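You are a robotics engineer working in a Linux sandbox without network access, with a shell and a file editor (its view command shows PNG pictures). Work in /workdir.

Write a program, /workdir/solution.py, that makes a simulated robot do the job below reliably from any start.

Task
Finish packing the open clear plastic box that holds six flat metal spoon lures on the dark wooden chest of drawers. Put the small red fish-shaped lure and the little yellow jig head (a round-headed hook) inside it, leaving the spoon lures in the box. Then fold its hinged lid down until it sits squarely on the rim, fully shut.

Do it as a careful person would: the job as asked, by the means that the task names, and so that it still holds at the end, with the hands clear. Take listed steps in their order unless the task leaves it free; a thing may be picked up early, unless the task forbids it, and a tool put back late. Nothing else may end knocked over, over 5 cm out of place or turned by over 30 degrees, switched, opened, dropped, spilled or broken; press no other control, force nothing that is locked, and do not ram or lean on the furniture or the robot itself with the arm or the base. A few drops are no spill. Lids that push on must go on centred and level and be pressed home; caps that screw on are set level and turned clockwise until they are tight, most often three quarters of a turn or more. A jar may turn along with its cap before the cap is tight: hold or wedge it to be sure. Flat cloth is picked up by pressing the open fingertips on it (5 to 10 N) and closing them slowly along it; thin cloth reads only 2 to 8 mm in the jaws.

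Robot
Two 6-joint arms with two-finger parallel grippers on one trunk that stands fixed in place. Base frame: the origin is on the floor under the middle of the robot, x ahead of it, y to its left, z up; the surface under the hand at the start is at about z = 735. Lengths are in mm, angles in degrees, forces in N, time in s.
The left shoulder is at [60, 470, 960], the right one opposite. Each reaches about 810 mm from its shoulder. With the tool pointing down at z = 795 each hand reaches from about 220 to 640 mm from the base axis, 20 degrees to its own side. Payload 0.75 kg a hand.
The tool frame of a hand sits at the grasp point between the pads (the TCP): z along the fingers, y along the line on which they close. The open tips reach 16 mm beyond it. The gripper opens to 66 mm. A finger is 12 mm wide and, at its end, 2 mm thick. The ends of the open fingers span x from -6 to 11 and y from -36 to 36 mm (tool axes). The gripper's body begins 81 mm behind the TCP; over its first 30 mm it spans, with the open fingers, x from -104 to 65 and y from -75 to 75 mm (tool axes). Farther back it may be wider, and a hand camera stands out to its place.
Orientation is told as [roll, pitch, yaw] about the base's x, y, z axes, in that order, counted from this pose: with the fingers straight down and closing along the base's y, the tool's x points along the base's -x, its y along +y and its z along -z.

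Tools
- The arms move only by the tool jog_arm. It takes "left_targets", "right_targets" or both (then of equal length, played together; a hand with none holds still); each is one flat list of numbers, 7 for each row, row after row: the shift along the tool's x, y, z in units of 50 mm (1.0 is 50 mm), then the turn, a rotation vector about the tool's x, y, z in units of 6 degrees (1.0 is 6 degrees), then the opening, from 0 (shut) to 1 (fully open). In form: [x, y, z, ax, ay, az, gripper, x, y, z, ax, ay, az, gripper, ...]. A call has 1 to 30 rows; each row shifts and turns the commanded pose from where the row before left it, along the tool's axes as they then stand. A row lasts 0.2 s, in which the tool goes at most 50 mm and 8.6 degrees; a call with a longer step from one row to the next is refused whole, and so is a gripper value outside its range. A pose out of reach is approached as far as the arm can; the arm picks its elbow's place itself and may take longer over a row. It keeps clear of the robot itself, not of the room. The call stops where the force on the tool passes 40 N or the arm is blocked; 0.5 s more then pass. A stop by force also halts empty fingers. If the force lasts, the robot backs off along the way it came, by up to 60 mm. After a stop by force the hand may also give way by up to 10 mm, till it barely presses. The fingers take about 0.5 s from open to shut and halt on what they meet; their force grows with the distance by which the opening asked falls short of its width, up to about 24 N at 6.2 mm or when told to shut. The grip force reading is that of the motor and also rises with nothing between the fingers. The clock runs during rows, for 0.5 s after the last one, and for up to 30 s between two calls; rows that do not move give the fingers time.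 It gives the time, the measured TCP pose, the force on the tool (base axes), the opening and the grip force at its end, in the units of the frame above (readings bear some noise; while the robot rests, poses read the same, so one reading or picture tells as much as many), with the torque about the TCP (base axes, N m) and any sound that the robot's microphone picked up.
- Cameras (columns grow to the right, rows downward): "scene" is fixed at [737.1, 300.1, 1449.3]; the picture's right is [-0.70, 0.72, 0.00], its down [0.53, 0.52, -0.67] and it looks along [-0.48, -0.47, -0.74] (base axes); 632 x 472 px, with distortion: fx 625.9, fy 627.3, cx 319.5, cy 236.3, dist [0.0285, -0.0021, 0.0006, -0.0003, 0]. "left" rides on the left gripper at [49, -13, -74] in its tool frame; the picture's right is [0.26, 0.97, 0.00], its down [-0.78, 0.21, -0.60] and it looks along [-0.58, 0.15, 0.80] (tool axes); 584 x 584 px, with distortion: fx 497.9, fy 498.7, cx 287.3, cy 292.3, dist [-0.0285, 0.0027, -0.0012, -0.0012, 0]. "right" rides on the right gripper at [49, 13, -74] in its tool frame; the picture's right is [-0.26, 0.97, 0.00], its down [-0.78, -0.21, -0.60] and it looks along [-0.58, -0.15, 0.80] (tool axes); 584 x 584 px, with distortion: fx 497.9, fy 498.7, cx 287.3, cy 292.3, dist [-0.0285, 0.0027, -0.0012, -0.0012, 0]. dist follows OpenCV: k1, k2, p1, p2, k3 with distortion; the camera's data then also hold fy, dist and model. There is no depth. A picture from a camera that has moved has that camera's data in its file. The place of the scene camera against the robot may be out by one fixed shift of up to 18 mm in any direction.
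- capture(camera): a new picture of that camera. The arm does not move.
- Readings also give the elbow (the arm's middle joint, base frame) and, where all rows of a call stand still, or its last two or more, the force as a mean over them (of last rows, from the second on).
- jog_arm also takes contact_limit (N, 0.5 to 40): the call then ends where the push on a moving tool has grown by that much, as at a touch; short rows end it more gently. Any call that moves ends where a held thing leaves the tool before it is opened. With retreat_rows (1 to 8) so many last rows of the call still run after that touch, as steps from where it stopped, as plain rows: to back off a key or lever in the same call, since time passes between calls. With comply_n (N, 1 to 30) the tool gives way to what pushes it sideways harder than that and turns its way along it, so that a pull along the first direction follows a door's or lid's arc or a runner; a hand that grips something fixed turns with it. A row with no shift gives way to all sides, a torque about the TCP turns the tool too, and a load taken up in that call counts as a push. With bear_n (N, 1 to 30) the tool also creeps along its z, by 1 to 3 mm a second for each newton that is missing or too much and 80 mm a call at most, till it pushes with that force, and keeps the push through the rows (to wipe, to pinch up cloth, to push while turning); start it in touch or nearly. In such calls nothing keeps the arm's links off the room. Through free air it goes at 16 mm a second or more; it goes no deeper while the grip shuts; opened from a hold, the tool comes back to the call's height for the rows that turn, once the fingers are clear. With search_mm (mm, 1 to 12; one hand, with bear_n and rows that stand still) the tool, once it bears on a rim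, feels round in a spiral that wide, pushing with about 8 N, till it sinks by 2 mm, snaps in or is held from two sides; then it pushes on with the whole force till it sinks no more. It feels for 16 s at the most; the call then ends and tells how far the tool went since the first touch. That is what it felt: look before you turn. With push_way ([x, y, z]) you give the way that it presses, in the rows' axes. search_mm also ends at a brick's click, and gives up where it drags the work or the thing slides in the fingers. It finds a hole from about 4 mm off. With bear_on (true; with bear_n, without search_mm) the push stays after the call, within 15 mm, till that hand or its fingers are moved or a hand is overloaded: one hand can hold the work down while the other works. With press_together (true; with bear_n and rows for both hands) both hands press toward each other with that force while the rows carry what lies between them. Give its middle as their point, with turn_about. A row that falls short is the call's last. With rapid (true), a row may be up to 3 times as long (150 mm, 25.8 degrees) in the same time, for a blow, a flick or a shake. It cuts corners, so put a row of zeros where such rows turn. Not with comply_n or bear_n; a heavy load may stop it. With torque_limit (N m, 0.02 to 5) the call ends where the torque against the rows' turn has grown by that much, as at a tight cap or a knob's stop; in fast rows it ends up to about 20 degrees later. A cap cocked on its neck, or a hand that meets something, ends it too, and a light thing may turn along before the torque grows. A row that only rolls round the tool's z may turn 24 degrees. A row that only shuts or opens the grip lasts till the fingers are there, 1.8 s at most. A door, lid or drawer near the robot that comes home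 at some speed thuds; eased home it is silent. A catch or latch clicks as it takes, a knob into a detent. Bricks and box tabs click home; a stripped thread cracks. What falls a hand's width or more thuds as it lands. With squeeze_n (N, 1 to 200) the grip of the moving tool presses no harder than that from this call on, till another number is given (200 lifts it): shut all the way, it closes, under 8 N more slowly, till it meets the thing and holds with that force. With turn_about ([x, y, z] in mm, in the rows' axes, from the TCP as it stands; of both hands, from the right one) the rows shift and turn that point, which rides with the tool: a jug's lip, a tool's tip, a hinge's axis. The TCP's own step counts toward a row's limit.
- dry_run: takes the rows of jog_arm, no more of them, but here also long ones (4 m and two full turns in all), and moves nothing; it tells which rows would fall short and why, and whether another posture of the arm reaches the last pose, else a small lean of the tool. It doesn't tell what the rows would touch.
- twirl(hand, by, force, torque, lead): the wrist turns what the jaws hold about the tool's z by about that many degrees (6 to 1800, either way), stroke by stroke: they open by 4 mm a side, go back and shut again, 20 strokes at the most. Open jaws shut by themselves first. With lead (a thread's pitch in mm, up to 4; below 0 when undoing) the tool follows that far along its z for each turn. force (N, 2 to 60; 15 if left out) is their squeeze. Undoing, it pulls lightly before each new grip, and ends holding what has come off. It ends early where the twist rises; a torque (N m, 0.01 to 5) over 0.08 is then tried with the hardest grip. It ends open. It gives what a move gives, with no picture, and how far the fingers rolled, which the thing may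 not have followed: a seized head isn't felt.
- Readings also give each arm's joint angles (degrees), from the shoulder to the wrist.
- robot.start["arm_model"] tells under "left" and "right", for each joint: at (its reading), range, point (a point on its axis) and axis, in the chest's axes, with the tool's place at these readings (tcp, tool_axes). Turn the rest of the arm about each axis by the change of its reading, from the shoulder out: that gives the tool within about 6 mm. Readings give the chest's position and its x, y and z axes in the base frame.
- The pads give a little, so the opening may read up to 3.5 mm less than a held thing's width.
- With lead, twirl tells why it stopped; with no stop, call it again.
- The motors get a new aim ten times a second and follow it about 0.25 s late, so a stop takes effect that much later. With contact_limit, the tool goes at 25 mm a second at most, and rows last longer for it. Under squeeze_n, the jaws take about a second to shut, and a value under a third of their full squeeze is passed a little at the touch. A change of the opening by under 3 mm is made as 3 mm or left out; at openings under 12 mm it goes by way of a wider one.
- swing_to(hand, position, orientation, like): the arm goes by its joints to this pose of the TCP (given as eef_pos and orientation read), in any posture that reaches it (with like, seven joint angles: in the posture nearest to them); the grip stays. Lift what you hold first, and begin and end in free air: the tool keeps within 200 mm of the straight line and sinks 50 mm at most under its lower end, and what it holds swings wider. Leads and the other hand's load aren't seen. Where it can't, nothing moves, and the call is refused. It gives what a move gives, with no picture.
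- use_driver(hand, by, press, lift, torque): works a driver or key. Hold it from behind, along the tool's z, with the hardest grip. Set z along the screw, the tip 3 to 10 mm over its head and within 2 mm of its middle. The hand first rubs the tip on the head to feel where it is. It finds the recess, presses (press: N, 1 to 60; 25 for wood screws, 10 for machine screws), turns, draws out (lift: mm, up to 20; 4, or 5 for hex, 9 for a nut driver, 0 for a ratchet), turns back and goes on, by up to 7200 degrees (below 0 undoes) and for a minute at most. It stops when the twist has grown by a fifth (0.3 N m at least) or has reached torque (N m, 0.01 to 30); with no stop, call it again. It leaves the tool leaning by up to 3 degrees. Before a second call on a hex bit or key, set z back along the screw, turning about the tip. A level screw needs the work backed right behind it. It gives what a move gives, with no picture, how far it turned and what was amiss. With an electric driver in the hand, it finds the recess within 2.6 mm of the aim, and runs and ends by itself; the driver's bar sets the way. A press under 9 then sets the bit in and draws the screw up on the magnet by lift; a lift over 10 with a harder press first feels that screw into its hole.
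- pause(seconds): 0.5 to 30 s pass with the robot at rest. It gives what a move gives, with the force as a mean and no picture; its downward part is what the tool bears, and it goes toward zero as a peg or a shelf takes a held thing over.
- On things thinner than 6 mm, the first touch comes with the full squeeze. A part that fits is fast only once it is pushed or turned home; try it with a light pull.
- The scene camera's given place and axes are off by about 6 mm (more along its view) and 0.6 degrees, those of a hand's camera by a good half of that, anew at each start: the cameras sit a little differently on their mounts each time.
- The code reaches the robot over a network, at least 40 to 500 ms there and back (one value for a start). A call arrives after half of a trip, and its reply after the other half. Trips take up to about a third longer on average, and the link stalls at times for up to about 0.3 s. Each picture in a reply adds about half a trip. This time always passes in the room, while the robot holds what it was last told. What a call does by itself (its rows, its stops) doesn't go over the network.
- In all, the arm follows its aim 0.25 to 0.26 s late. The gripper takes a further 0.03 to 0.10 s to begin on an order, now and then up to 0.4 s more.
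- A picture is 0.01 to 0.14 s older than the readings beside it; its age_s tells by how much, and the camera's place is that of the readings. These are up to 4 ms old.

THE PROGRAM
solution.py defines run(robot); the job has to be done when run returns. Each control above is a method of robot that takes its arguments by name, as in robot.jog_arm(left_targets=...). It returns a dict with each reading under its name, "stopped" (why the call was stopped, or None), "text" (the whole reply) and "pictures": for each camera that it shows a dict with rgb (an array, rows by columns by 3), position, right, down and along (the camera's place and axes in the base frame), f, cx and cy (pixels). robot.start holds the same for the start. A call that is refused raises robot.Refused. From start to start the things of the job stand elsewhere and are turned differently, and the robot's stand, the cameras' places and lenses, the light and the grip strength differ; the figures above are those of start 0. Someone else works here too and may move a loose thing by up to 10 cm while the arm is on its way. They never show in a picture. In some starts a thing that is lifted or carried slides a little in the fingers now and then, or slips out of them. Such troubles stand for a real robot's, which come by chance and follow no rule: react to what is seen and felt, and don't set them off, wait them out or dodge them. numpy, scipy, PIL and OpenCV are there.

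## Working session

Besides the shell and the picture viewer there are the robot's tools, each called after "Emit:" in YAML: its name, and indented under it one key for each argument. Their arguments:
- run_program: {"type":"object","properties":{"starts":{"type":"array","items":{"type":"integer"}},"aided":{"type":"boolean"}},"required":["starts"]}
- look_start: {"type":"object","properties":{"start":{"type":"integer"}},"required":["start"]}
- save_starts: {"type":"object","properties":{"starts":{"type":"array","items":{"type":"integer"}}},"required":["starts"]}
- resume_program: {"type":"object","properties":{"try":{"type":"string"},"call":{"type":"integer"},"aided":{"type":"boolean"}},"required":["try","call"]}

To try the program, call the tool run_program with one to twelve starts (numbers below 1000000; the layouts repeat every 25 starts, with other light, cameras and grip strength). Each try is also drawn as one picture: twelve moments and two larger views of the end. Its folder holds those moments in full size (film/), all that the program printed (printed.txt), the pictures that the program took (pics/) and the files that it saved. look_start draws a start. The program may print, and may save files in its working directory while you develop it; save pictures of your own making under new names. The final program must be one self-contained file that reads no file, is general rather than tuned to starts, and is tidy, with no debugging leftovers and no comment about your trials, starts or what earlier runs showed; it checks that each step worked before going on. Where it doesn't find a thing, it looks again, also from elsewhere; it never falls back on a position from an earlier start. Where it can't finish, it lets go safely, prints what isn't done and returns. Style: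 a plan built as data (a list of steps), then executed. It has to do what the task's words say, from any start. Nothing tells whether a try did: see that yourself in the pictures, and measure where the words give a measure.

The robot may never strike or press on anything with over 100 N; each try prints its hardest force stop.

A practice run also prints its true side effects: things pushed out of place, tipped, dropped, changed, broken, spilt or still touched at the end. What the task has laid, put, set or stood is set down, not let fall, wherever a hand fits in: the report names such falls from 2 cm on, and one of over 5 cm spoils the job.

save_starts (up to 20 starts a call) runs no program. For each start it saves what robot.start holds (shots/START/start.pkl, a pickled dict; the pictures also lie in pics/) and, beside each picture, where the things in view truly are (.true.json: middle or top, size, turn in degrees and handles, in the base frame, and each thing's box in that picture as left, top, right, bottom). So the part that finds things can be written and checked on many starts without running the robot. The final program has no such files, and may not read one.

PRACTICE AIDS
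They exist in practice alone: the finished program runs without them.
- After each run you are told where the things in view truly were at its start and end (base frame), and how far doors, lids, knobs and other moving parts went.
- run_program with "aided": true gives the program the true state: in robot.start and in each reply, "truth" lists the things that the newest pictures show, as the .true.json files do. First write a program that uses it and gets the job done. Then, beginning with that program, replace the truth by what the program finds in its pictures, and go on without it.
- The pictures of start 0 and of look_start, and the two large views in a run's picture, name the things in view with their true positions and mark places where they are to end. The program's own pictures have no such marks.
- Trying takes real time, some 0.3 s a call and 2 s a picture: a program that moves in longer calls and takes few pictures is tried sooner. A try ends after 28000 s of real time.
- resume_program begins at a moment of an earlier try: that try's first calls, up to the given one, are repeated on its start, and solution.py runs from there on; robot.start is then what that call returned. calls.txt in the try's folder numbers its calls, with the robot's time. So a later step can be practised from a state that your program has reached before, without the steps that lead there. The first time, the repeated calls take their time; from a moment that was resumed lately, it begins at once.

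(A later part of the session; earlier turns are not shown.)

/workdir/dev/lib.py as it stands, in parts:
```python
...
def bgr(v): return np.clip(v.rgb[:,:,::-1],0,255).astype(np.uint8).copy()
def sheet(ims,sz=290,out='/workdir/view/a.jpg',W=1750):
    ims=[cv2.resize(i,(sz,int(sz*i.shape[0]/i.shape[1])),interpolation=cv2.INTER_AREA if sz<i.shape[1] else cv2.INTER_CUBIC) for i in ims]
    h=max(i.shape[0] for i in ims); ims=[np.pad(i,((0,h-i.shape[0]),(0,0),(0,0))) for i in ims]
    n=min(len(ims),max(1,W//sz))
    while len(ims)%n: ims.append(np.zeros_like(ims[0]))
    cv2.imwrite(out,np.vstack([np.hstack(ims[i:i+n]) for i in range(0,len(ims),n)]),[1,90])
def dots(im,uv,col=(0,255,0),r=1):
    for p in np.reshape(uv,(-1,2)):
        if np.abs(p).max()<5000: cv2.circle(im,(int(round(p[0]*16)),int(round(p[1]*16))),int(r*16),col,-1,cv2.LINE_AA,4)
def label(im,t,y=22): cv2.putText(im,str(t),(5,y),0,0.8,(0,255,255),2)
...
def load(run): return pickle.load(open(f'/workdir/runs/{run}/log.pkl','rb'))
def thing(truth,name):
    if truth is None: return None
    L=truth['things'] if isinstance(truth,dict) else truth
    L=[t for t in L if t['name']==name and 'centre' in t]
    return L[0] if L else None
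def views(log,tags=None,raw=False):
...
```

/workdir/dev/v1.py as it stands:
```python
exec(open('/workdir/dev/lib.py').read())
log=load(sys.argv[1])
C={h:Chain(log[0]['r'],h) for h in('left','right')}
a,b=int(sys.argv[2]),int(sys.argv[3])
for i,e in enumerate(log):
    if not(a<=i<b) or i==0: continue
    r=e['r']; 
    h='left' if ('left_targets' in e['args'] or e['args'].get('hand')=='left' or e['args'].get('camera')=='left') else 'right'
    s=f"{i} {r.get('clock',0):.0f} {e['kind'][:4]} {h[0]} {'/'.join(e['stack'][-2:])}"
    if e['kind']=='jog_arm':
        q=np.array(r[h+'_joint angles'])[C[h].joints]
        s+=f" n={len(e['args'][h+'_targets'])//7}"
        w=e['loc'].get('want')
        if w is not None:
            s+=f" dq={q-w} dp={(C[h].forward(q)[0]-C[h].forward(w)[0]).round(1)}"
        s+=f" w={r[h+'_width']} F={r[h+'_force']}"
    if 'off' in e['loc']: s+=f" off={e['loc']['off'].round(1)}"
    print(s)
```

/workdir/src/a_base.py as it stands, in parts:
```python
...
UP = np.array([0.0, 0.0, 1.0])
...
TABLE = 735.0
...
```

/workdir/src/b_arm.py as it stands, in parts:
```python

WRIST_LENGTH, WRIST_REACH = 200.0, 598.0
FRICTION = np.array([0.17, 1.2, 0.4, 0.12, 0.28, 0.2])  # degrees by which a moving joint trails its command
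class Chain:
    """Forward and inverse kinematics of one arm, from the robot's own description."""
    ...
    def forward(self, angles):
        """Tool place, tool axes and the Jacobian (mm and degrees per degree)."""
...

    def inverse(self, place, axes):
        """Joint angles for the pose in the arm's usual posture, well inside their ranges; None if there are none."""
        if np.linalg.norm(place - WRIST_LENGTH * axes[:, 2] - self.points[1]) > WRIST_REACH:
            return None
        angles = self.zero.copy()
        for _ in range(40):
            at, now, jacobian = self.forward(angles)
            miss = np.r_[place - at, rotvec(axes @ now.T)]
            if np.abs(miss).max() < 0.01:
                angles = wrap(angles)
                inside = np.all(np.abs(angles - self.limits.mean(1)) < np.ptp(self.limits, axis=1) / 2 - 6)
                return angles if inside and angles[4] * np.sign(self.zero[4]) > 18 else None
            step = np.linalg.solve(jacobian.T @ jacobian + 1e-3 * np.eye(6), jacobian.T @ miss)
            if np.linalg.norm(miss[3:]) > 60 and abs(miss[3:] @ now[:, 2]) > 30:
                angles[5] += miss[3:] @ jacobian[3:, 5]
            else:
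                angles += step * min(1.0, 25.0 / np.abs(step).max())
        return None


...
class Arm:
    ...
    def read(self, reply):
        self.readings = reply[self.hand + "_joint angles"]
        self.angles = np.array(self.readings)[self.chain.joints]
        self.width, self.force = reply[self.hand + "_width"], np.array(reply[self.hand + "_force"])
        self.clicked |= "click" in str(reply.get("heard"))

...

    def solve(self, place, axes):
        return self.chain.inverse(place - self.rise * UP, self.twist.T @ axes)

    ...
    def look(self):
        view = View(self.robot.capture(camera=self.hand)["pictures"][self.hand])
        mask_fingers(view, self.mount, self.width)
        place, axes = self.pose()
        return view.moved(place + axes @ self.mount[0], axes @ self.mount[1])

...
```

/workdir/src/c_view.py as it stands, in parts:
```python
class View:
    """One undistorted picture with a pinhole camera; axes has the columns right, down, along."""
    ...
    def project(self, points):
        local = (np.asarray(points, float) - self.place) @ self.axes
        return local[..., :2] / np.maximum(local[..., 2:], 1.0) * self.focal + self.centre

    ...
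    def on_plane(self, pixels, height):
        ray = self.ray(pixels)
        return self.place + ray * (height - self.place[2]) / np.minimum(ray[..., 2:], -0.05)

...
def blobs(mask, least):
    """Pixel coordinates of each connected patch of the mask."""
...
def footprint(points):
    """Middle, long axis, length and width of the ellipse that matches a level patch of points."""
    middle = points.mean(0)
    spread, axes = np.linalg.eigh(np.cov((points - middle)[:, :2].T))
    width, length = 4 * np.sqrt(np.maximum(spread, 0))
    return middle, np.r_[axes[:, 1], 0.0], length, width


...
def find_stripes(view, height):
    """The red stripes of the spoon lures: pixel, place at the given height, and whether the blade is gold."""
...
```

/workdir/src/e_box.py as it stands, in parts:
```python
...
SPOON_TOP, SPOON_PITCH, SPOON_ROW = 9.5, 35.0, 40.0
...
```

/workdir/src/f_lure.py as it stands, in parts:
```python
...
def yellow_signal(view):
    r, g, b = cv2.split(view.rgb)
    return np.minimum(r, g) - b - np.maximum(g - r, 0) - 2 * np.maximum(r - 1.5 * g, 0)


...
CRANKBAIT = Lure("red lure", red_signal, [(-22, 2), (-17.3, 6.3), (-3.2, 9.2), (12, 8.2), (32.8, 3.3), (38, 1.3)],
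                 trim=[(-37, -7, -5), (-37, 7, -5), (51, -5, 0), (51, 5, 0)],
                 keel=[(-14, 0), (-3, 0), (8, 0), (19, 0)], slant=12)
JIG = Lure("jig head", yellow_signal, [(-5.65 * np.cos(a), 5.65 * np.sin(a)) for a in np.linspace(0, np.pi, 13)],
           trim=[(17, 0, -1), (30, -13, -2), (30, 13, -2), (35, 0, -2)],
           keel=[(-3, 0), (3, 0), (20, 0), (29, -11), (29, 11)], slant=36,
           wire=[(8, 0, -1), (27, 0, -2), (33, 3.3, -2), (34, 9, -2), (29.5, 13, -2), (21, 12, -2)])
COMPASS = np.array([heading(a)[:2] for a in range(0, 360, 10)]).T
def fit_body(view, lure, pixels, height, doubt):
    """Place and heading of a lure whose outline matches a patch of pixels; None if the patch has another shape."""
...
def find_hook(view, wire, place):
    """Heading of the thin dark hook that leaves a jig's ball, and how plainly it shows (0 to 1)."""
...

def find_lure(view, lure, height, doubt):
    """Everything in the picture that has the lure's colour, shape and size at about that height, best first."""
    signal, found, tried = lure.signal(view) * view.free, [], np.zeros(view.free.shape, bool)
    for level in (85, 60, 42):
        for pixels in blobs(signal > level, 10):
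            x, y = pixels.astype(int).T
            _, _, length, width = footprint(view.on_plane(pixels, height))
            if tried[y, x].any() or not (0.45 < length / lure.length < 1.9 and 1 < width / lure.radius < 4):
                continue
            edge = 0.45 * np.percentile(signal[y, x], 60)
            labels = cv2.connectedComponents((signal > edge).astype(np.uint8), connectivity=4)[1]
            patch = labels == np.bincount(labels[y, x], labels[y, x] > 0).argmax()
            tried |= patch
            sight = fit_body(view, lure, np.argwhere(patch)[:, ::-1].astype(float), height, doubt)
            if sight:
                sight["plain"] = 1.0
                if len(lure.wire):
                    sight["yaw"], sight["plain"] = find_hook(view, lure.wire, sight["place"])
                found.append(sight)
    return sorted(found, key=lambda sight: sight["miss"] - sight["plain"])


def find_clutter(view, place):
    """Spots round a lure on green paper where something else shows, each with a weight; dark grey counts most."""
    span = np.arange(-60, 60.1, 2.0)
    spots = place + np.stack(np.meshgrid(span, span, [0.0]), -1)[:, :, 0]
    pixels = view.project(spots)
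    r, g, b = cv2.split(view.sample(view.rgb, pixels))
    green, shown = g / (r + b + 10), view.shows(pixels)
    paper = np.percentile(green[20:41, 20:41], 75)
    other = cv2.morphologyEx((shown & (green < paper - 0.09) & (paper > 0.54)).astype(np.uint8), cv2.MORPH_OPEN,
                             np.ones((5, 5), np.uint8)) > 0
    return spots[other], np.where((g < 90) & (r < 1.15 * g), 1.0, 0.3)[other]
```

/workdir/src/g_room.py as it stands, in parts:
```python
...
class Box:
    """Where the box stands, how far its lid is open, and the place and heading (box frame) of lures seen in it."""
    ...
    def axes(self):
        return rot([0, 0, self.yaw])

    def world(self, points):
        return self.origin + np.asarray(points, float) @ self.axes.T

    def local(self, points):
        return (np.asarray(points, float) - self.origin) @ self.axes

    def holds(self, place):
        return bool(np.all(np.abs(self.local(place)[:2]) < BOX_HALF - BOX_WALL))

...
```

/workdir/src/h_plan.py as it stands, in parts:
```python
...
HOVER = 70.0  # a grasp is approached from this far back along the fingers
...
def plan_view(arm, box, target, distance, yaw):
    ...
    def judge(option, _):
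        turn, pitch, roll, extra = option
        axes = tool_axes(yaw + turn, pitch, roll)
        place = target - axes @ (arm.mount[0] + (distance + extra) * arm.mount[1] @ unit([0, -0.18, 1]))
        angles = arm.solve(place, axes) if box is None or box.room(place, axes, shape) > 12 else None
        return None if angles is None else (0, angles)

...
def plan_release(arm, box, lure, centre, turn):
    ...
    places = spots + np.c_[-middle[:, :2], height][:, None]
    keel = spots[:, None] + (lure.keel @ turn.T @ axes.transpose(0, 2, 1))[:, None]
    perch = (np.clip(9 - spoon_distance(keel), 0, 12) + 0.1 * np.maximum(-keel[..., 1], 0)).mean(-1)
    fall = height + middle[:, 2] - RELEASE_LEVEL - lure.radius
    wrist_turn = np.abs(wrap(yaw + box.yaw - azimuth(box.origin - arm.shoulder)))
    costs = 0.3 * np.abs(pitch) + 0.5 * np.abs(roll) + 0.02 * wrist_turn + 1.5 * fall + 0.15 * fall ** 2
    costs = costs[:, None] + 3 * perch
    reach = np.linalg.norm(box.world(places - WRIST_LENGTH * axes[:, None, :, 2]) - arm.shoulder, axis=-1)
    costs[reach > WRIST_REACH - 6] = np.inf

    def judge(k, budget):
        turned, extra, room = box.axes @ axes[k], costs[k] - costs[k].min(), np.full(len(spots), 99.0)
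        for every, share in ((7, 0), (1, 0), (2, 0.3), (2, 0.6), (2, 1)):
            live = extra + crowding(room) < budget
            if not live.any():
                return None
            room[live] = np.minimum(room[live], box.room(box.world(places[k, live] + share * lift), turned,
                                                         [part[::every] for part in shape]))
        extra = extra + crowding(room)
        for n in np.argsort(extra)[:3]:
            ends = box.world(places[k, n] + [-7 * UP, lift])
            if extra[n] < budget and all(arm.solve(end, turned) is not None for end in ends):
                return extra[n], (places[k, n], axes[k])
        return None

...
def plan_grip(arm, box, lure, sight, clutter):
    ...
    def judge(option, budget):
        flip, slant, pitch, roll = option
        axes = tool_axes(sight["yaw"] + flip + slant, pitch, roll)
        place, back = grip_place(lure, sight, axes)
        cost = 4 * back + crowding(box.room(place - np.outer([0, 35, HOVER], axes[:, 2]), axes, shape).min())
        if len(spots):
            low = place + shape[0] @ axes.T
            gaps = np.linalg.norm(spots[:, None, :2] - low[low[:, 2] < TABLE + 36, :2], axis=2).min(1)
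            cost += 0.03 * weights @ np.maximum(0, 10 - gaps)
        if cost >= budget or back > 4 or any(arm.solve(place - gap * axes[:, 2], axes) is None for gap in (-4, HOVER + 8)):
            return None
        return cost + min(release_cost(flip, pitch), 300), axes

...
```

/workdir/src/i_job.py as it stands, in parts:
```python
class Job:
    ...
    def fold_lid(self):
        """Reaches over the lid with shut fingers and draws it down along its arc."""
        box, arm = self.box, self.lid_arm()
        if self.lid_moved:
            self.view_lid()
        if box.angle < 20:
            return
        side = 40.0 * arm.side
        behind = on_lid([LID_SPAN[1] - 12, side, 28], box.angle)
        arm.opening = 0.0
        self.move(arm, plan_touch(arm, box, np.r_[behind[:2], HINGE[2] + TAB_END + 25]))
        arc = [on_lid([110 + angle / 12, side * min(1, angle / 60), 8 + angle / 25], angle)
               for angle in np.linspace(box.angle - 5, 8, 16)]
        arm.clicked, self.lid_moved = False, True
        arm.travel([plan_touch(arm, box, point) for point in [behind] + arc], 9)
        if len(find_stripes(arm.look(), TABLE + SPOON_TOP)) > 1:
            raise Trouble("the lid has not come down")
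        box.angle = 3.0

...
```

View /workdir/runs/015_start19/film.png

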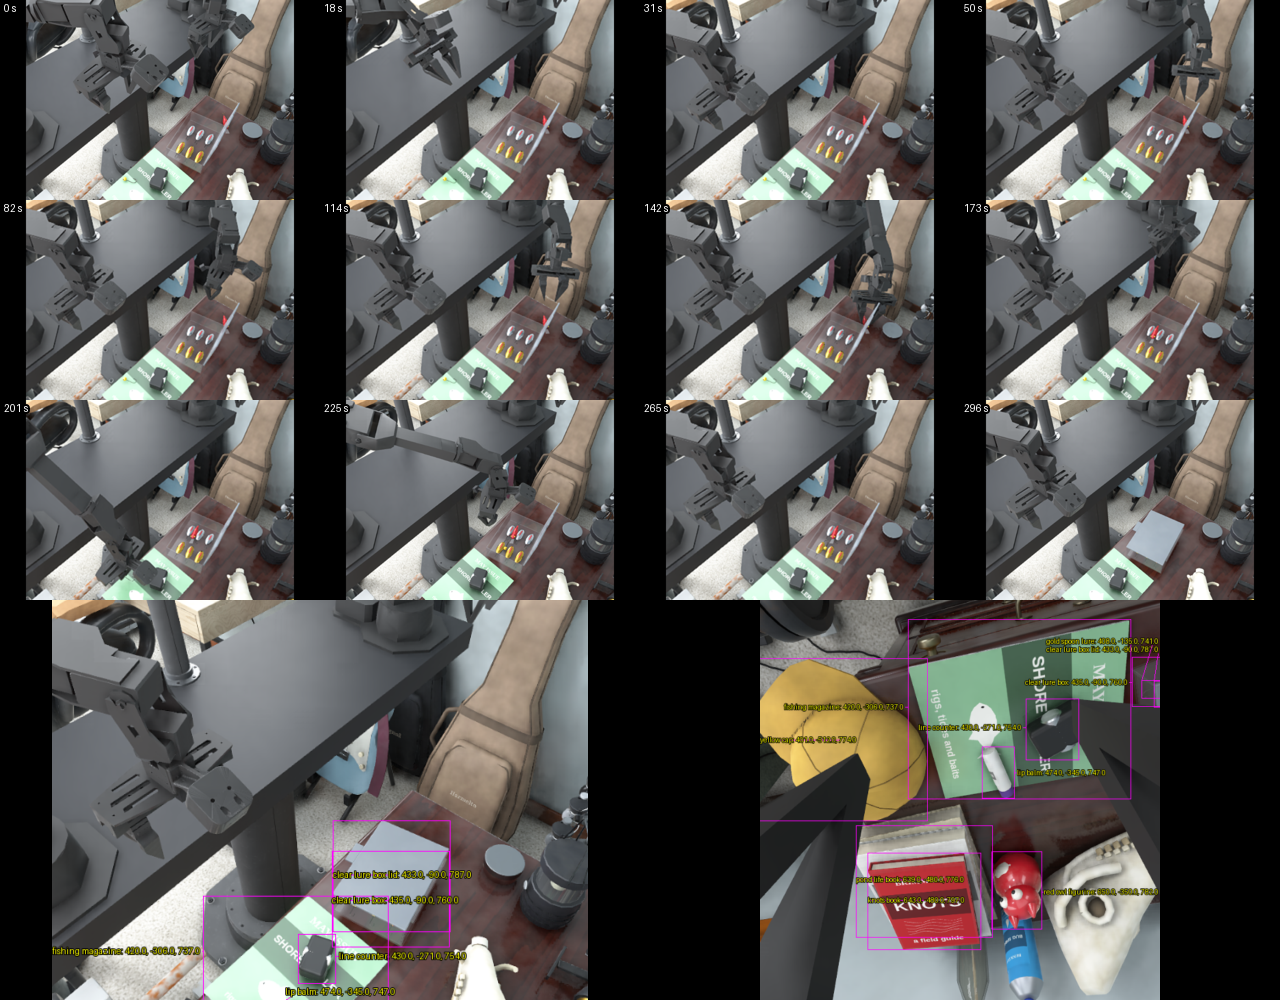

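```bash
cd /workdir && python dev/v1.py 015_start18 70 102; python - <<'E'
exec(open('/workdir/dev/lib.py').read())
log=load('015_start18')
for i,e in enumerate(log):
    if e['tag'] in('fold_lid','press_lid'):
        t=thing(e['r'].get('truth'),'clear lure box lid')
        print(i,e['kind'],e['stack'],e['box'],t and {k:v for k,v in t.items() if k not in('box',)})
E
```

```text
70 141 jog_ r pick n=2 dq=[0.   0.2  0.   0.07 0.   0.13] dp=[-0.6 -0.3 -1.4] w=28.1 F=[2.4, 1.3, -9.3] off=[-1.   0.2  4.1]
71 142 jog_ r pick n=3 dq=[ 0.   -0.32 -0.3  -0.1   0.78  0.24] dp=[0.6 0.3 3.2] w=28.3 F=[-9.8, -6.7, 8.5] off=[-1.   0.2  4.1]
72 0 capt r pick/track off=[-1.   0.2  4.1]
73 145 jog_ r pick n=4 w=9.7 F=[-9.5, -6.2, 6.8] off=[-0.  -0.   4.2]
74 147 jog_ r pick n=6 dq=[-0.1   0.04 -0.12  0.    0.11 -0.2 ] dp=[ 0.7 -0.3  0.2] w=9.7 F=[4.8, 3.4, -9.4] off=[-0.  -0.   4.2]
75 149 jog_ r pick/withdraw n=6 dq=[-0.1  -0.02 -0.29  0.24  0.42 -0.38] dp=[0.5 0.4 1.3] w=9.7 F=[-0.3, -0.4, -10.4] off=[-0.  -0.   4.2]
76 156 jog_ r put/move n=27 dq=[ 0.05 -0.09 -0.05 -0.37  0.12  0.27] dp=[ 0.5 -0.5  1. ] w=9.7 F=[-9.7, -11.0, 1.1]
77 0 capt r put/confirm_box
78 159 jog_ r put n=4 dq=[-0.01 -0.38  0.33  0.1   0.32  0.04] dp=[-1.7 -1.3  1.8] w=9.7 F=[-10.3, -9.2, 4.0]
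79 161 jog_ r put n=7 dq=[-0.1  -0.22  0.54  0.1  -0.56 -0.14] dp=[-0.1 -1.  -0.4] w=9.7 F=[3.2, 2.6, 4.2]
80 163 jog_ r put n=5 dq=[-0.11 -0.08  0.39  0.   -0.04  0.  ] dp=[-0.8 -2.1 -1. ] w=9.7 F=[-9.6, -8.5, 5.8]
81 165 jog_ r put n=4 w=18.7 F=[-7.6, -7.6, 4.6]
82 167 jog_ r put/withdraw n=6 dq=[ 0.   -0.1   0.37 -0.03 -0.46 -0.2 ] dp=[-0.2 -0.3 -0.8] w=18.7 F=[-0.3, -0.3, -8.7]
83 170 jog_ r view_box/move n=12 dq=[-0.39 -0.09  0.03 -0.02 -0.03 -0.43] dp=[ 2.4 -2.1  0.6] w=66.1 F=[2.2, 1.6, -7.5]
84 0 capt r check_packed/view_box
85 174 jog_ r fold_lid/move n=9 dq=[ 0.04  0.31 -0.77 -0.    0.66  0.12] dp=[-0.5  0.2  0.7] w=0.0 F=[-24.6, -17.2, -7.1]
86 181 jog_ r fold_lid n=30 dq=[-3.55 -2.73 -6.52 -0.04  9.4  -3.08] dp=[ 28.6 -14.6  54.8] w=0.0 F=[15.6, 13.8, -1.8]
87 185 jog_ r fold_lid n=13 dq=[-0.15  0.17 -0.72  0.06  0.6  -0.08] dp=[2.  0.6 1.9] w=0.0 F=[-0.1, -1.2, 5.1]
88 0 capt r fold_lid
89 188 jog_ r view_lid/move n=9 dq=[ 0.24 -0.    0.01  0.   -0.49  0.26] dp=[-0.5  2.5  0. ] w=65.9 F=[3.5, 2.4, -6.8]
90 0 capt r fold_lid/view_lid
91 192 jog_ r press_lid/move n=8 dq=[-0.05  0.11 -0.7  -0.03  0.47  0.25] dp=[1.8 1.3 2.4] w=0.0 F=[0.7, 2.3, 5.2]
92 194 jog_ r press_lid n=5 dq=[ 0.    0.15 -0.3   0.2   0.23  0.08] dp=[-0.   0.9  0.1] w=0.0 F=[-0.4, 1.1, 6.1]
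93 196 jog_ r press_lid n=6 dq=[ 0.   -0.32  0.28 -0.1  -0.18  0.04] dp=[ 0.1 -0.4  1.5] w=0.0 F=[-0.1, -1.6, 8.0]
94 197 jog_ r press_lid n=2 w=0.0 F=[2.3, 1.6, 10.0]
95 198 jog_ r press_lid n=2 w=0.0 F=[2.1, 2.6, 11.8]
96 200 jog_ r press_lid n=2 w=0.0 F=[0.8, 0.7, 12.6]
97 201 jog_ r press_lid n=2 w=0.0 F=[-6.7, -7.5, 14.7]
98 203 jog_ r press_lid n=7 dq=[-0.1  -0.26  0.82  0.1  -0.48  0.21] dp=[-1.2 -2.2 -1.7] w=0.0 F=[0.8, 0.9, -9.1]
99 206 jog_ r view_lid/move n=7 dq=[ 0.15 -0.52  1.04  0.1  -0.2  -0.16] dp=[-3.7 -2.  -1.3] w=65.5 F=[1.2, 1.3, -9.1]
100 0 capt r check_shut/view_lid
101 208 jog_ l clear_hands/park n=4 dq=[-0.02  0.1   0.1   0.    0.1  -0.43] dp=[-0.6  0.4 -1. ] w=25.6 F=[-0.1, -1.1, 7.3]
85 jog_arm ['fold_lid', 'move'] (array([427.59, -86.  , 735.  ]), np.float64(10.361797488122859), 101.01493008606921) {'name': 'clear lure box lid', 'centre': [511.0, -77.0, 853.0], 'handles': [[523.0, -75.0, 921.0]], 'moves': 'turns', 'axis': [-0.17, 0.98, 0.0], 'pivot': [499.0, -79.0, 787.0], 'now': 100.0, 'shut_open': [0.0, 110.0]}
86 jog_arm ['fold_lid'] (array([427.59, -86.  , 735.  ]), np.float64(10.361797488122859), 101.01493008606921) {'name': 'clear lure box lid', 'centre': [442.0, -89.0, 820.0], 'handles': [[382.0, -99.0, 853.0]], 'moves': 'turns', 'axis': [-0.17, 0.98, 0.0], 'pivot': [499.0, -79.0, 787.0], 'now': 29.0, 'shut_open': [0.0, 110.0]}
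87 jog_arm ['fold_lid'] (array([427.59, -86.  , 735.  ]), np.float64(10.361797488122859), 101.01493008606921) {'name': 'clear lure box lid', 'centre': [433.0, -90.0, 790.0], 'handles': [[365.0, -102.0, 794.0]], 'moves': 'turns', 'axis': [-0.17, 0.98, 0.0], 'pivot': [499.0, -79.0, 787.0], 'now': 2.6, 'shut_open': [0.0, 110.0]}
88 capture ['fold_lid'] (array([427.59, -86.  , 735.  ]), np.float64(10.361797488122859), 101.01493008606921) {'name': 'clear lure box lid', 'centre': [433.0, -90.0, 790.0], 'handles': [[365.0, -102.0, 794.0]], 'moves': 'turns', 'axis': [-0.17, 0.98, 0.0], 'pivot': [499.0, -79.0, 787.0], 'now': 2.6, 'shut_open': [0.0, 110.0]}
89 jog_arm ['fold_lid', 'view_lid', 'move'] (array([427.59, -86.  , 735.  ]), np.float64(10.361797488122859), 101.01493008606921) {'name': 'clear lure box lid', 'centre': [433.0, -90.0, 790.0], 'handles': [[365.0, -102.0, 794.0]], 'moves': 'turns', 'axis': [-0.17, 0.98, 0.0], 'pivot': [499.0, -79.0, 787.0], 'now': 2.6, 'shut_open': [0.0, 110.0]}
90 capture ['fold_lid', 'view_lid'] (array([427.59, -86.  , 735.  ]), np.float64(10.361797488122859), 101.01493008606921) {'name': 'clear lure box lid', 'centre': [433.0, -90.0, 790.0], 'handles': [[365.0, -102.0, 794.0]], 'moves': 'turns', 'axis': [-0.17, 0.98, 0.0], 'pivot': [499.0, -79.0, 787.0], 'now': 2.6, 'shut_open': [0.0, 110.0]}
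91 jog_arm ['press_lid', 'move'] (array([427.08, -86.76, 735.  ]), np.float64(10.329342475790797), 3.0041483628695453) {'name': 'clear lure box lid', 'centre': [433.0, -90.0, 790.0], 'handles': [[365.0, -102.0, 794.0]], 'moves': 'turns', 'axis': [-0.17, 0.98, 0.0], 'pivot': [499.0, -79.0, 787.0], 'now': 2.6, 'shut_open': [0.0, 110.0]}
92 jog_arm ['press_lid'] (array([427.08, -86.76, 735.  ]), np.float64(10.329342475790797), 3.0041483628695453) {'name': 'clear lure box lid', 'centre': [433.0, -90.0, 790.0], 'handles': [[365.0, -102.0, 794.0]], 'moves': 'turns', 'axis': [-0.17, 0.98, 0.0], 'pivot': [499.0, -79.0, 787.0], 'now': 2.6, 'shut_open': [0.0, 110.0]}
93 jog_arm ['press_lid'] (array([427.08, -86.76, 735.  ]), np.float64(10.329342475790797), 3.0041483628695453) {'name': 'clear lure box lid', 'centre': [433.0, -90.0, 790.0], 'handles': [[365.0, -102.0, 793.0]], 'moves': 'turns', 'axis': [-0.17, 0.98, 0.0], 'pivot': [499.0, -79.0, 787.0], 'now': 2.3, 'shut_open': [0.0, 110.0]}
94 jog_arm ['press_lid'] (array([427.08, -86.76, 735.  ]), np.float64(10.329342475790797), 3.0041483628695453) {'name': 'clear lure box lid', 'centre': [433.0, -90.0, 790.0], 'handles': [[365.0, -102.0, 792.0]], 'moves': 'turns', 'axis': [-0.17, 0.98, 0.0], 'pivot': [499.0, -79.0, 787.0], 'now': 1.8, 'shut_open': [0.0, 110.0]}
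95 jog_arm ['press_lid'] (array([427.08, -86.76, 735.  ]), np.float64(10.329342475790797), 3.0041483628695453) {'name': 'clear lure box lid', 'centre': [433.0, -90.0, 789.0], 'handles': [[365.0, -102.0, 790.0]], 'moves': 'turns', 'axis': [-0.17, 0.98, 0.0], 'pivot': [499.0, -79.0, 787.0], 'now': 1.2, 'shut_open': [0.0, 110.0]}
96 jog_arm ['press_lid'] (array([427.08, -86.76, 735.  ]), np.float64(10.329342475790797), 3.0041483628695453) {'name': 'clear lure box lid', 'centre': [433.0, -90.0, 788.0], 'handles': [[365.0, -102.0, 789.0]], 'moves': 'turns', 'axis': [-0.17, 0.98, 0.0], 'pivot': [499.0, -79.0, 787.0], 'now': 0.8, 'shut_open': [0.0, 110.0]}
97 jog_arm ['press_lid'] (array([427.08, -86.76, 735.  ]), np.float64(10.329342475790797), 3.0041483628695453) {'name': 'clear lure box lid', 'centre': [433.0, -90.0, 787.0], 'handles': [[365.0, -102.0, 787.0]], 'moves': 'turns', 'axis': [-0.17, 0.98, 0.0], 'pivot': [499.0, -79.0, 787.0], 'now': -0.0, 'shut_open': [0.0, 110.0]}
98 jog_arm ['press_lid'] (array([427.08, -86.76, 735.  ]), np.float64(10.329342475790797), 3.0041483628695453) {'name': 'clear lure box lid', 'centre': [433.0, -90.0, 787.0], 'handles': [[365.0, -102.0, 787.0]], 'moves': 'turns', 'axis': [-0.17, 0.98, 0.0], 'pivot': [499.0, -79.0, 787.0], 'now': -0.0, 'shut_open': [0.0, 110.0]}
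```

```bash
cd /workdir && python - <<'E'
exec(open('/workdir/dev/lib.py').read())
ims=[]
for run,ids in (('015_start18',[88,90,100]),('015_start19',None),('015_start20',None),('015_start24',None)):
    log=load(run); n=0
    for i,e,h,v,p,R in views(log):
        if ids and i not in ids: continue
        if not ids:
            if not(e['tag']=='check_packed' and e['loc'].get('lure')=='jig head' and h!='scene') : continue
            n+=1
            if n>2: continue
        im=bgr(v)
        S=find_stripes(v,TABLE+SPOON_TOP)
        for s in S: dots(im,s['pixel'],(0,255,0),2)
        label(im,f'{run[4:]} {i}'); ims.append(im)
sheet(ims,584)
E
```

```text
(no output)
```

View /workdir/view/a.jpg

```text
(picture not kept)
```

```bash
cd /workdir && python - <<'E'
exec(open('/workdir/dev/lib.py').read())
log=load('015_start19')
C=Chain(log[0]['r'],'left')
print(C.limits, C.points)
for i in (27,34,41,48,55,57,60):
    q=np.array(log[i]['r']['left_joint angles'])[C.joints]; p,R,_=C.forward(q)
    print(i,q,np.linalg.norm(p-WRIST_LENGTH*R[:,2]-C.points[1]), R[:,2])
q=C.zero.copy()
for e in range(-20,60,4):
    q[2]=e; p,R,_=C.forward(q); print(e,round(np.linalg.norm(p-WRIST_LENGTH*R[:,2]-C.points[1]),1),end='; ')
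E
```

```text
[[-175.  175.]
 [-104.   70.]
 [   2.  178.]
 [-175.  175.]
 [-105.  126.]
 [-175.  175.]] [[  60.1  470.1  912.1]
 [  60.1  470.1  960.1]
 [ 196.   264.9 1141.6]
 [ 302.3  104.4 1195.7]
 [ 355.5   24.1 1222.8]
 [ 354.4   25.6 1118.1]]
27 [ 43.1  37.2  87.4   9.8  31.3 167.6] 476.8309070657252 [ 0.24 -0.35 -0.91]
34 [ 43.1  36.9  88.    9.2  30.6 168.2] 474.8663603982433 [ 0.25 -0.34 -0.9 ]
41 [ 43.   36.7  87.9   9.6  31.4 167.5] 475.19790880578705 [ 0.24 -0.34 -0.91]
48 [ 43.1  37.2  87.3   9.7  31.6 167.7] 477.1579785292837 [ 0.24 -0.34 -0.91]
55 [ 40.9  42.3  74.1  12.9  48.  165.6] 516.9373097534462 [ 0.1  -0.31 -0.95]
57 [ 42.3  47.4  72.8  13.   44.9 166.4] 520.4696771321799 [ 0.09 -0.3  -0.95]
60 [ 42.9  52.2  69.2  13.6  43.2 166.8] 529.933885469825 [ 0.09 -0.31 -0.95]
-20 583.4; -16 588.8; -12 593.4; -8 597.3; -4 600.5; 0 602.9; 4 604.6; 8 605.6; 12 605.8; 16 605.3; 20 604.1; 24 602.1; 28 599.4; 32 596.0; 36 591.8; 40 586.9; 44 581.3; 48 575.0; 52 568.0; 56 560.3; 
```

```bash
cd /workdir && cat > dev/mkjig.py <<'E'
exec(open('/workdir/dev/lib.py').read())
out=[]
for run in sorted(glob.glob('/workdir/runs/0[01][3-9]_start*/log.pkl')):
    run=run.split('/')[-2]
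    if run<'009': continue
    log=load(run); jig=None
    for i,e,h,v,p,R in views(log,['check_packed','find_box']):
        t=thing(e['r'].get('truth'),'yellow jig head')
        if h=='scene' or e['box'] is None: continue
        b=Box(*e['box'])
        c=v.project(b.origin)
        if not(100<c[0]<484 and 100<c[1]<484) or np.linalg.norm(b.origin-v.place)>450: continue
        inside=e['loc'].get('lure')=='jig head'
        v.rgb=v.rgb.astype(np.float16)
        out.append((run,i,v,e['box'],inside))
print(len(out),sum(o[4] for o in out))
pickle.dump([(a,b,v.__dict__,c,d) for a,b,v,c,d in out],open('/workdir/dev/jigs.pkl','wb'))
E
python dev/mkjig.py
```

```text
115 33
```

```bash
cd /workdir && python - <<'E'
import re
p='src/b_arm.py'; s=open(p).read()
s=s.replace("WRIST_LENGTH, WRIST_REACH = 200.0, 598.0","WRIST_LENGTH, WRIST_REACH = 200.0, 599.0\nSPARE = 5.0  # mm of reach and degrees of joint range that a plan leaves for corrections")
s=s.replace('''    def inverse(self, place, axes):
        """Joint angles for the pose in the arm's usual posture, well inside their ranges; None if there are none."""
        if np.linalg.norm(place - WRIST_LENGTH * axes[:, 2] - self.points[1]) > WRIST_REACH:''','''    def inverse(self, place, axes, spare):
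        """Joint angles for the pose in the arm's usual posture, well inside their ranges; None if there are none."""
        if np.linalg.norm(place - WRIST_LENGTH * axes[:, 2] - self.points[1]) > WRIST_REACH - spare:''')
s=s.replace("np.ptp(self.limits, axis=1) / 2 - 6)","np.ptp(self.limits, axis=1) / 2 - 4 - spare)")
s=s.replace("np.sign(self.zero[4]) > 18 else","np.sign(self.zero[4]) > 15 + spare else")
s=s.replace('''    def solve(self, place, axes):
        return self.chain.inverse(place - self.rise * UP, self.twist.T @ axes)''','''    def solve(self, place, axes, spare=0.0):
        return self.chain.inverse(place - self.rise * UP, self.twist.T @ axes, spare)''')
open(p,'w').write(s)
p='src/h_plan.py'; s=open(p).read()
s=s.replace("angles = arm.solve(place, axes) if box is None or","angles = arm.solve(place, axes, SPARE) if box is None or")
s=s.replace("costs[reach > WRIST_REACH - 6] = np.inf","costs[reach > WRIST_REACH - SPARE - 1] = np.inf")
s=s.replace("all(arm.solve(end, turned) is not None for end in ends)","all(arm.solve(end, turned, SPARE) is not None for end in ends)")
s=s.replace('''        if cost >= budget or back > 4 or any(arm.solve(place - gap * axes[:, 2], axes) is None for gap in (-4, HOVER + 8)):
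            return None''','''        ends = place - np.outer([0, HOVER], axes[:, 2])
        if cost >= budget or back > 4 or any(arm.solve(end, axes, SPARE) is None for end in ends):
            return None''')
open(p,'w').write(s)
p='src/i_job.py'; s=open(p).read()
s=s.replace('''        if len(find_stripes(arm.look(), TABLE + SPOON_TOP)) > 1:''','''        if sum(box.holds(stripe["place"]) for stripe in find_stripes(arm.look(), TABLE + SPOON_TOP)) > 1:''')
open(p,'w').write(s)
E
cat > dev/jigs.py <<'E'
exec(open('/workdir/dev/lib.py').read())
import time
D=pickle.load(open('/workdir/dev/jigs.pkl','rb'))
ims=[]; hit=n=fp=0; t=time.time()
for run,i,d,b,inside in D:
    v=View.__new__(View); v.__dict__=dict(d); v.rgb=v.rgb.astype(np.float32); B=Box(*b)
    S=[s for s in find_lure(v,JIG,TABLE+JIG.radius+2,4.0) if B.holds(s['place'])]
    good=[s for s in S if s['miss']<1.6]
    n+=inside; hit+=inside and bool(good); fp+=(not inside) and bool(good)
    if inside or S: print(run,i,inside,[(round(s['miss'],2),B.local(s['place']).round().astype(int).tolist()) for s in S])
    if inside and not good or (not inside and good) or len(good)>1 or (inside and len(sys.argv)>1):
        im=bgr(v); c=v.project(B.origin).astype(int)
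        for s in good: dots(im,v.project(s['place']),(255,0,0),2)
        im=im[max(0,c[1]-110):c[1]+110,max(0,c[0]-150):c[0]+150].copy(); label(im,f'{run[2:]} {i}'); ims.append(im)
print(hit,n,'false',fp,time.time()-t)
if ims: sheet(ims,340)
E
python dev/jigs.py
```

```text
009_start0 76 True [(np.float64(0.22), [-26, 1, 8])]
009_start1 72 True [(np.float64(0.38), [13, -7, 8])]
009_start2 82 True [(np.float64(0.31), [-16, 1, 8])]
009_start3 71 True [(np.float64(0.32), [-32, 2, 8])]
013_start1 68 True [(np.float64(0.37), [18, 0, 8])]
013_start14 77 True [(np.float64(0.29), [22, 14, 8])]
013_start16 78 True [(np.float64(0.31), [-19, -14, 8])]
013_start4 71 True [(np.float64(0.42), [-22, 3, 8])]
013_start5 80 True [(np.float64(0.35), [-23, 44, 8])]
013_start6 71 True [(np.float64(0.33), [11, 10, 8])]
013_start8 77 True [(np.float64(0.29), [-18, 44, 8])]
013_start9 69 True [(np.float64(0.36), [21, 6, 8])]
014_start10 71 True [(np.float64(0.32), [16, 7, 8])]
014_start11 86 True [(np.float64(0.4), [22, -7, 8])]
014_start12 75 True [(np.float64(0.31), [18, 7, 8])]
014_start13 73 True [(np.float64(0.27), [-17, 44, 8])]
014_start15 77 True [(np.float64(0.32), [-22, 37, 8])]
014_start17 73 True [(np.float64(0.52), [-18, 45, 9])]
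014_start7 72 True [(np.float64(0.31), [17, 0, 8])]
015_start15 66 True [(np.float64(0.63), [-17, -33, 9])]
015_start18 84 True [(np.float64(1.58), [-26, -25, 11])]
015_start19 103 True []
015_start19 105 True []
015_start19 114 True []
015_start20 70 True []
015_start20 72 True []
015_start20 81 True []
015_start21 75 True [(np.float64(0.39), [-24, 15, 8])]
015_start22 82 True [(np.float64(0.36), [-20, -23, 8])]
015_start23 71 True [(np.float64(0.29), [-19, 48, 8])]
015_start24 68 True []
015_start24 70 True []
015_start24 79 True []
24 33 false 0 2.8899428844451904
```

```bash
cd /workdir && cat > /tmp/t.py <<'E'
exec(open('/workdir/dev/lib.py').read())
D=pickle.load(open('/workdir/dev/jigs.pkl','rb'))
ims=[]
for run,i,d,b,inside in D:
    if not inside or run<'015': continue
    v=View.__new__(View); v.__dict__=dict(d); v.rgb=v.rgb.astype(np.float32); B=Box(*b)
    c=v.project(B.world([-5,-25,8])).astype(int); k=int(v.focal[0]/np.linalg.norm(v.place-B.origin)*55)
    sig=yellow_signal(v); im=bgr(v); K=5
    im=cv2.resize(im,None,fx=K,fy=K,interpolation=cv2.INTER_CUBIC)
    for s in find_stripes(v,TABLE+SPOON_TOP):
        if s['gold']:
            a=s['axis']*np.sign(s['axis']@B.axes[:,1])
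            o=s['place']-6*a-2.5*UP+np.outer(22*COMPASS[0],a)+np.outer(9.5*COMPASS[1],np.cross(UP,a))
            dots(im,(v.project(o)+.5)*K-.5,(255,0,0),1.5)
    sg=cv2.applyColorMap(cv2.resize(np.clip(sig*1.5,0,255).astype(np.uint8),None,fx=K,fy=K),cv2.COLORMAP_JET)
    for m in (im,sg): ims.append(m[(c[1]-k)*K:(c[1]+k)*K,(c[0]-k)*K:(c[0]+k)*K])
sheet(ims[:24],280)
E
python /tmp/t.py
```

```text
(no output)
```

View /workdir/view/a.jpg

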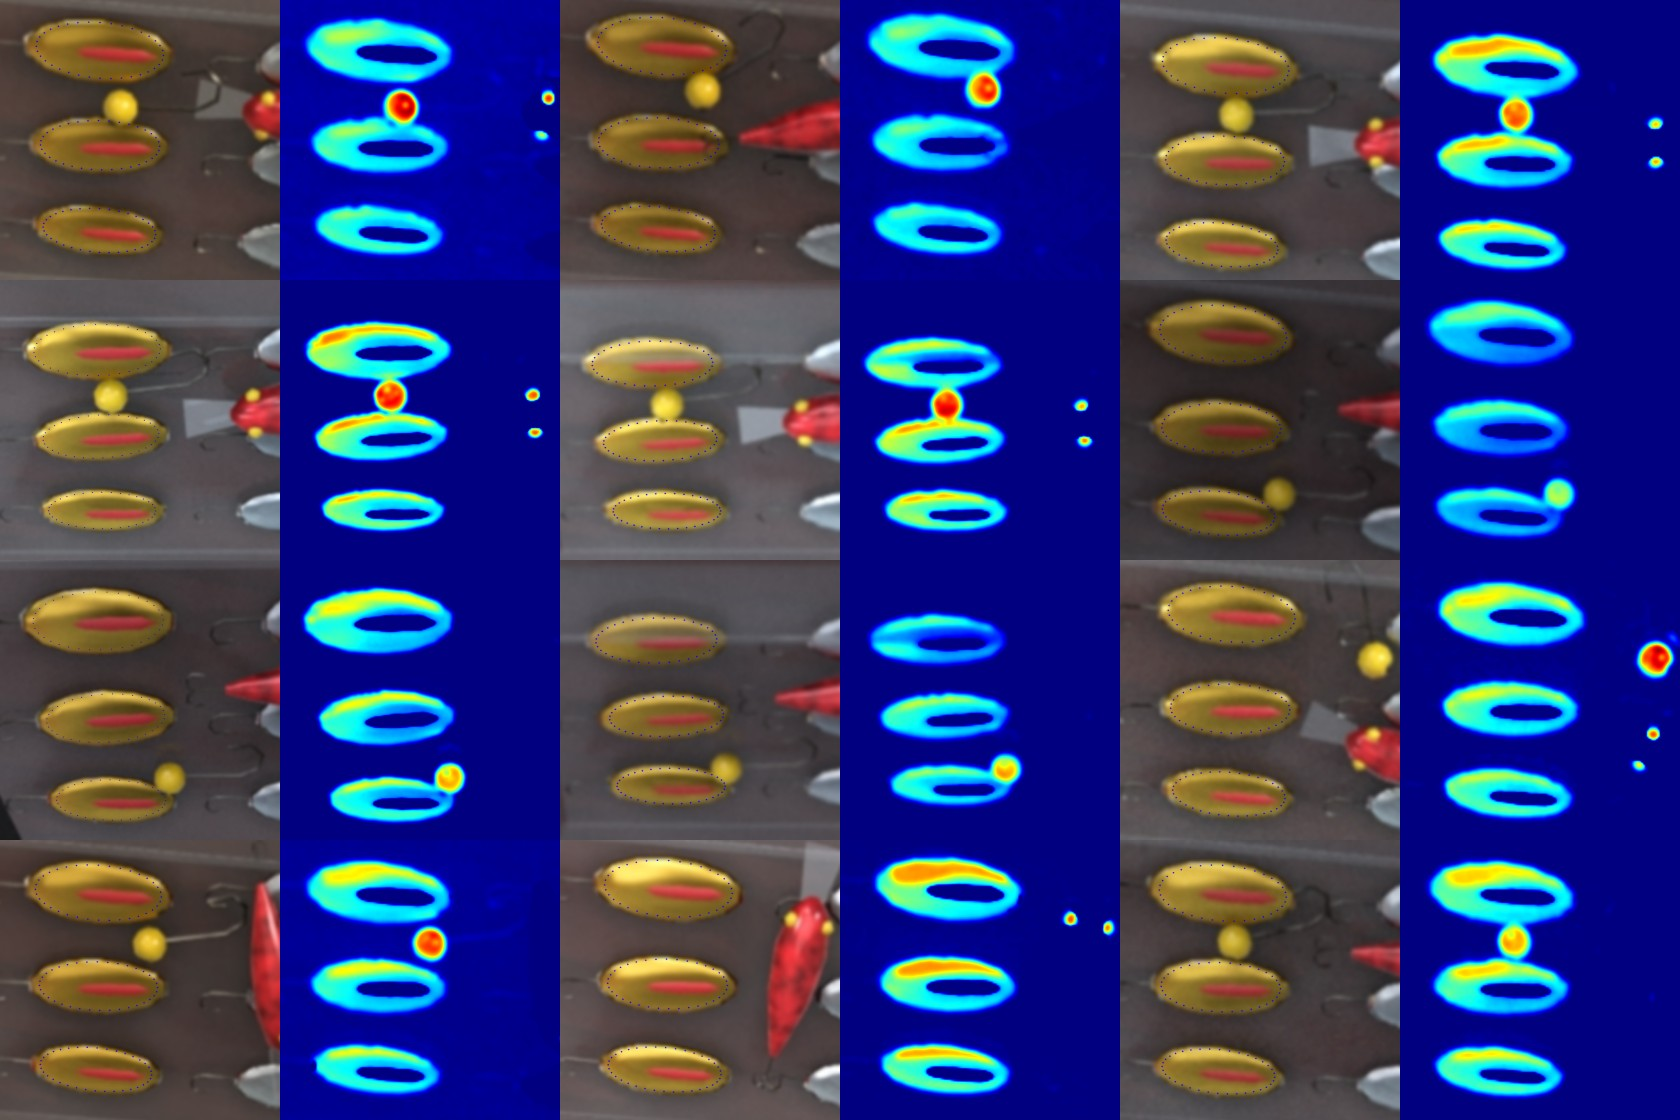

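```bash
cd /workdir && python - <<'E'
p='src/f_lure.py'; s=open(p).read()
a=s.index('def find_lure'); b=s.index('def find_clutter')
s=s[:a]+'''def find_lure(view, lure, height, doubt):
    """Everything in the picture that has the lure's colour, shape and size at about that height, best first."""
    signal, found, tried = lure.signal(view) * view.free, [], np.zeros(view.free.shape, bool)
    for level in (135, 110, 85, 60, 42):
        for pixels in blobs(signal > level, 10):
            x, y = pixels.astype(int).T
            _, _, length, width = footprint(view.on_plane(pixels, height))
            if tried[y, x].any() or not (0.45 < length / lure.length < 1.9 and 1 < width / lure.radius < 4):
                continue
            for share in (0.45, 0.6, 0.75):  # a higher cut parts the lure from a duller thing that it touches
                inside = signal > share * np.percentile(signal[y, x], 60)
                labels = cv2.connectedComponents(inside.astype(np.uint8), connectivity=4)[1]
                patch = labels == np.bincount(labels[y, x], labels[y, x] > 0).argmax()
                outline = np.argwhere(patch)[:, ::-1].astype(float)
                if footprint(view.on_plane(outline, height))[2] < 1.7 * lure.length:
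                    break
            tried |= patch
            sight = fit_body(view, lure, outline, height, doubt)
            if sight:
                sight["plain"] = 1.0
                if len(lure.wire):
                    sight["yaw"], sight["plain"] = find_hook(view, lure.wire, sight["place"])
                found.append(sight)
    return sorted(found, key=lambda sight: sight["miss"] - sight["plain"])


'''+s[b:]
open(p,'w').write(s)
E
python dev/jigs.py | sed 's/np.float64//g' | tail -22
```

```text
014_start10 71 True [((0.28), [16, 7, 8])]
014_start11 86 True [((0.36), [22, -7, 8])]
014_start12 75 True [((0.34), [18, 7, 8])]
014_start13 73 True [((0.27), [-17, 44, 8])]
014_start15 77 True [((0.31), [-22, 37, 8])]
014_start17 73 True [((0.52), [-18, 45, 9])]
014_start7 72 True [((0.24), [17, 0, 8])]
015_start15 66 True [((0.44), [-17, -33, 8])]
015_start18 84 True [((0.8), [-25, -25, 9])]
015_start19 103 True [((0.55), [-15, -35, 8])]
015_start19 105 True [((0.85), [-17, -36, 10])]
015_start19 114 True [((1.01), [-11, -38, 7])]
015_start20 70 True [((0.72), [24, -17, 6])]
015_start20 72 True [((0.27), [27, -15, 7])]
015_start20 81 True [((0.39), [29, -17, 7])]
015_start21 75 True [((0.32), [-24, 15, 8])]
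015_start22 82 True [((0.34), [-20, -23, 8])]
015_start23 71 True [((0.28), [-19, 48, 8])]
015_start24 68 True [((0.38), [-19, -35, 7])]
015_start24 70 True [((0.26), [-18, -36, 7])]
015_start24 79 True [((0.91), [-16, -35, 5])]
33 33 false 0 3.382763624191284
```

```bash
cd /workdir && cat > dev/fp.py <<'E'
exec(open('/workdir/dev/lib.py').read())
ims=[]; n=0
for run in sum([sorted(glob.glob('/workdir/runs/'+a+'_start*/log.pkl')) for a in sys.argv[1:]],[]):
    run=run.split('/')[-2]; log=load(run); last={}; out=''
    V={i:(h,v) for i,e,h,v,p,R in views(log)}
    for i,e in enumerate(log):
        for name in ('red crankbait','yellow jig head'):
            t=thing(e['r'].get('truth'),name)
            if t: last[name]=np.array(t['centre'])
        if i not in V or e['box'] is None: continue
        h,v=V[i]; B=Box(*e['box'])
        for name,lure in (('red crankbait',CRANKBAIT),('yellow jig head',JIG)):
            if name not in last or last[name][2]>760: continue
            n+=1
            S=[s for s in find_lure(v,lure,TABLE+lure.radius+2,8. if h=='scene' else 4.) if s['miss']<(1.6 if B.holds(s['place']) else 1.2) and np.linalg.norm(s['place']-B.origin)<400]
            for k,s in enumerate(S):
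                if np.linalg.norm(s['place']-last[name])>45:
                    out+=f" [{i} {h[0]} {e['stack'][-1]} {name[0]}#{k} m{s['miss']:.2f} p{s['plain']:.2f} {'IN' if B.holds(s['place']) else ''} {B.local(s['place']).round().astype(int)}]"
                    im=np.pad(bgr(v),((50,50),(50,50),(0,0))); c=v.project(s['place']).astype(int).clip(0,v.size-1)
                    im=cv2.resize(im[c[1]:c[1]+100,c[0]:c[0]+100],(200,200)); label(im,f"{run[9:]}:{i}{name[0]}"); ims.append(im)
    if out: print(run,out)
print(n,'looks',len(ims),'false')
if ims: sheet(ims[:48],200)
E
time python dev/fp.py 013 014 015
```

```text
013_start14  [36 l confirm_box y#0 m1.49 p0.29 IN [-23  12 -17]]
013_start5  [21 s scene r#0 m0.93 p1.00  [ 129 -330   10]] [21 s scene y#1 m1.06 p0.07  [331 -10   7]] [50 s scene r#1 m0.85 p1.00  [ 132 -335   10]]
013_start6  [21 s scene y#1 m0.76 p0.00  [348 -59   8]]
013_start8  [46 s scene y#1 m0.99 p0.00  [ -50 -117    8]]
013_start9  [36 l confirm_box y#0 m1.45 p0.22 IN [-21 -26 -18]]
014_start11  [21 s scene r#1 m0.99 p1.00  [ 138 -315    8]] [21 s scene y#1 m0.98 p0.26 IN [ 29 -41   7]] [21 s scene y#2 m1.15 p0.27 IN [ 30 -15   9]] [62 s scene r#0 m0.64 p1.00  [ 143 -312   13]] [62 s scene y#1 m0.98 p0.27 IN [ 33 -45   7]]
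014_start15  [54 s scene y#1 m1.03 p0.13  [348 -40   7]]
014_start7  [37 l confirm_box y#0 m1.38 p0.23 IN [-15 -35 -16]]
015_start15  [44 s scene y#1 m1.03 p0.13  [348 -39   7]]
015_start18  [21 s scene y#0 m0.53 p0.06  [-138 -156    8]] [51 s scene y#0 m0.53 p0.06  [-130 -160    8]]
015_start19  [79 r search y#1 m0.95 p0.06 IN [ 39 -50   7]]
015_start20  [37 l confirm_box y#0 m1.45 p0.17 IN [-10 -18 -19]]
015_start21  [39 l confirm_box y#0 m0.81 p0.27 IN [ 33 -53   6]]
015_start23  [21 s scene y#1 m0.43 p0.06 IN [ -7 -45   8]] [21 s scene y#2 m0.58 p0.06 IN [-41 -46   7]] [47 s scene y#1 m0.58 p0.04 IN [-38 -42   7]] [47 s scene y#2 m0.59 p0.04 IN [ -4 -42   7]]
015_start24  [21 s scene y#1 m0.61 p0.00  [360 -65   7]]
904 looks 25 false
real	0m27.803s
user	0m34.928s
sys	0m1.626s
```

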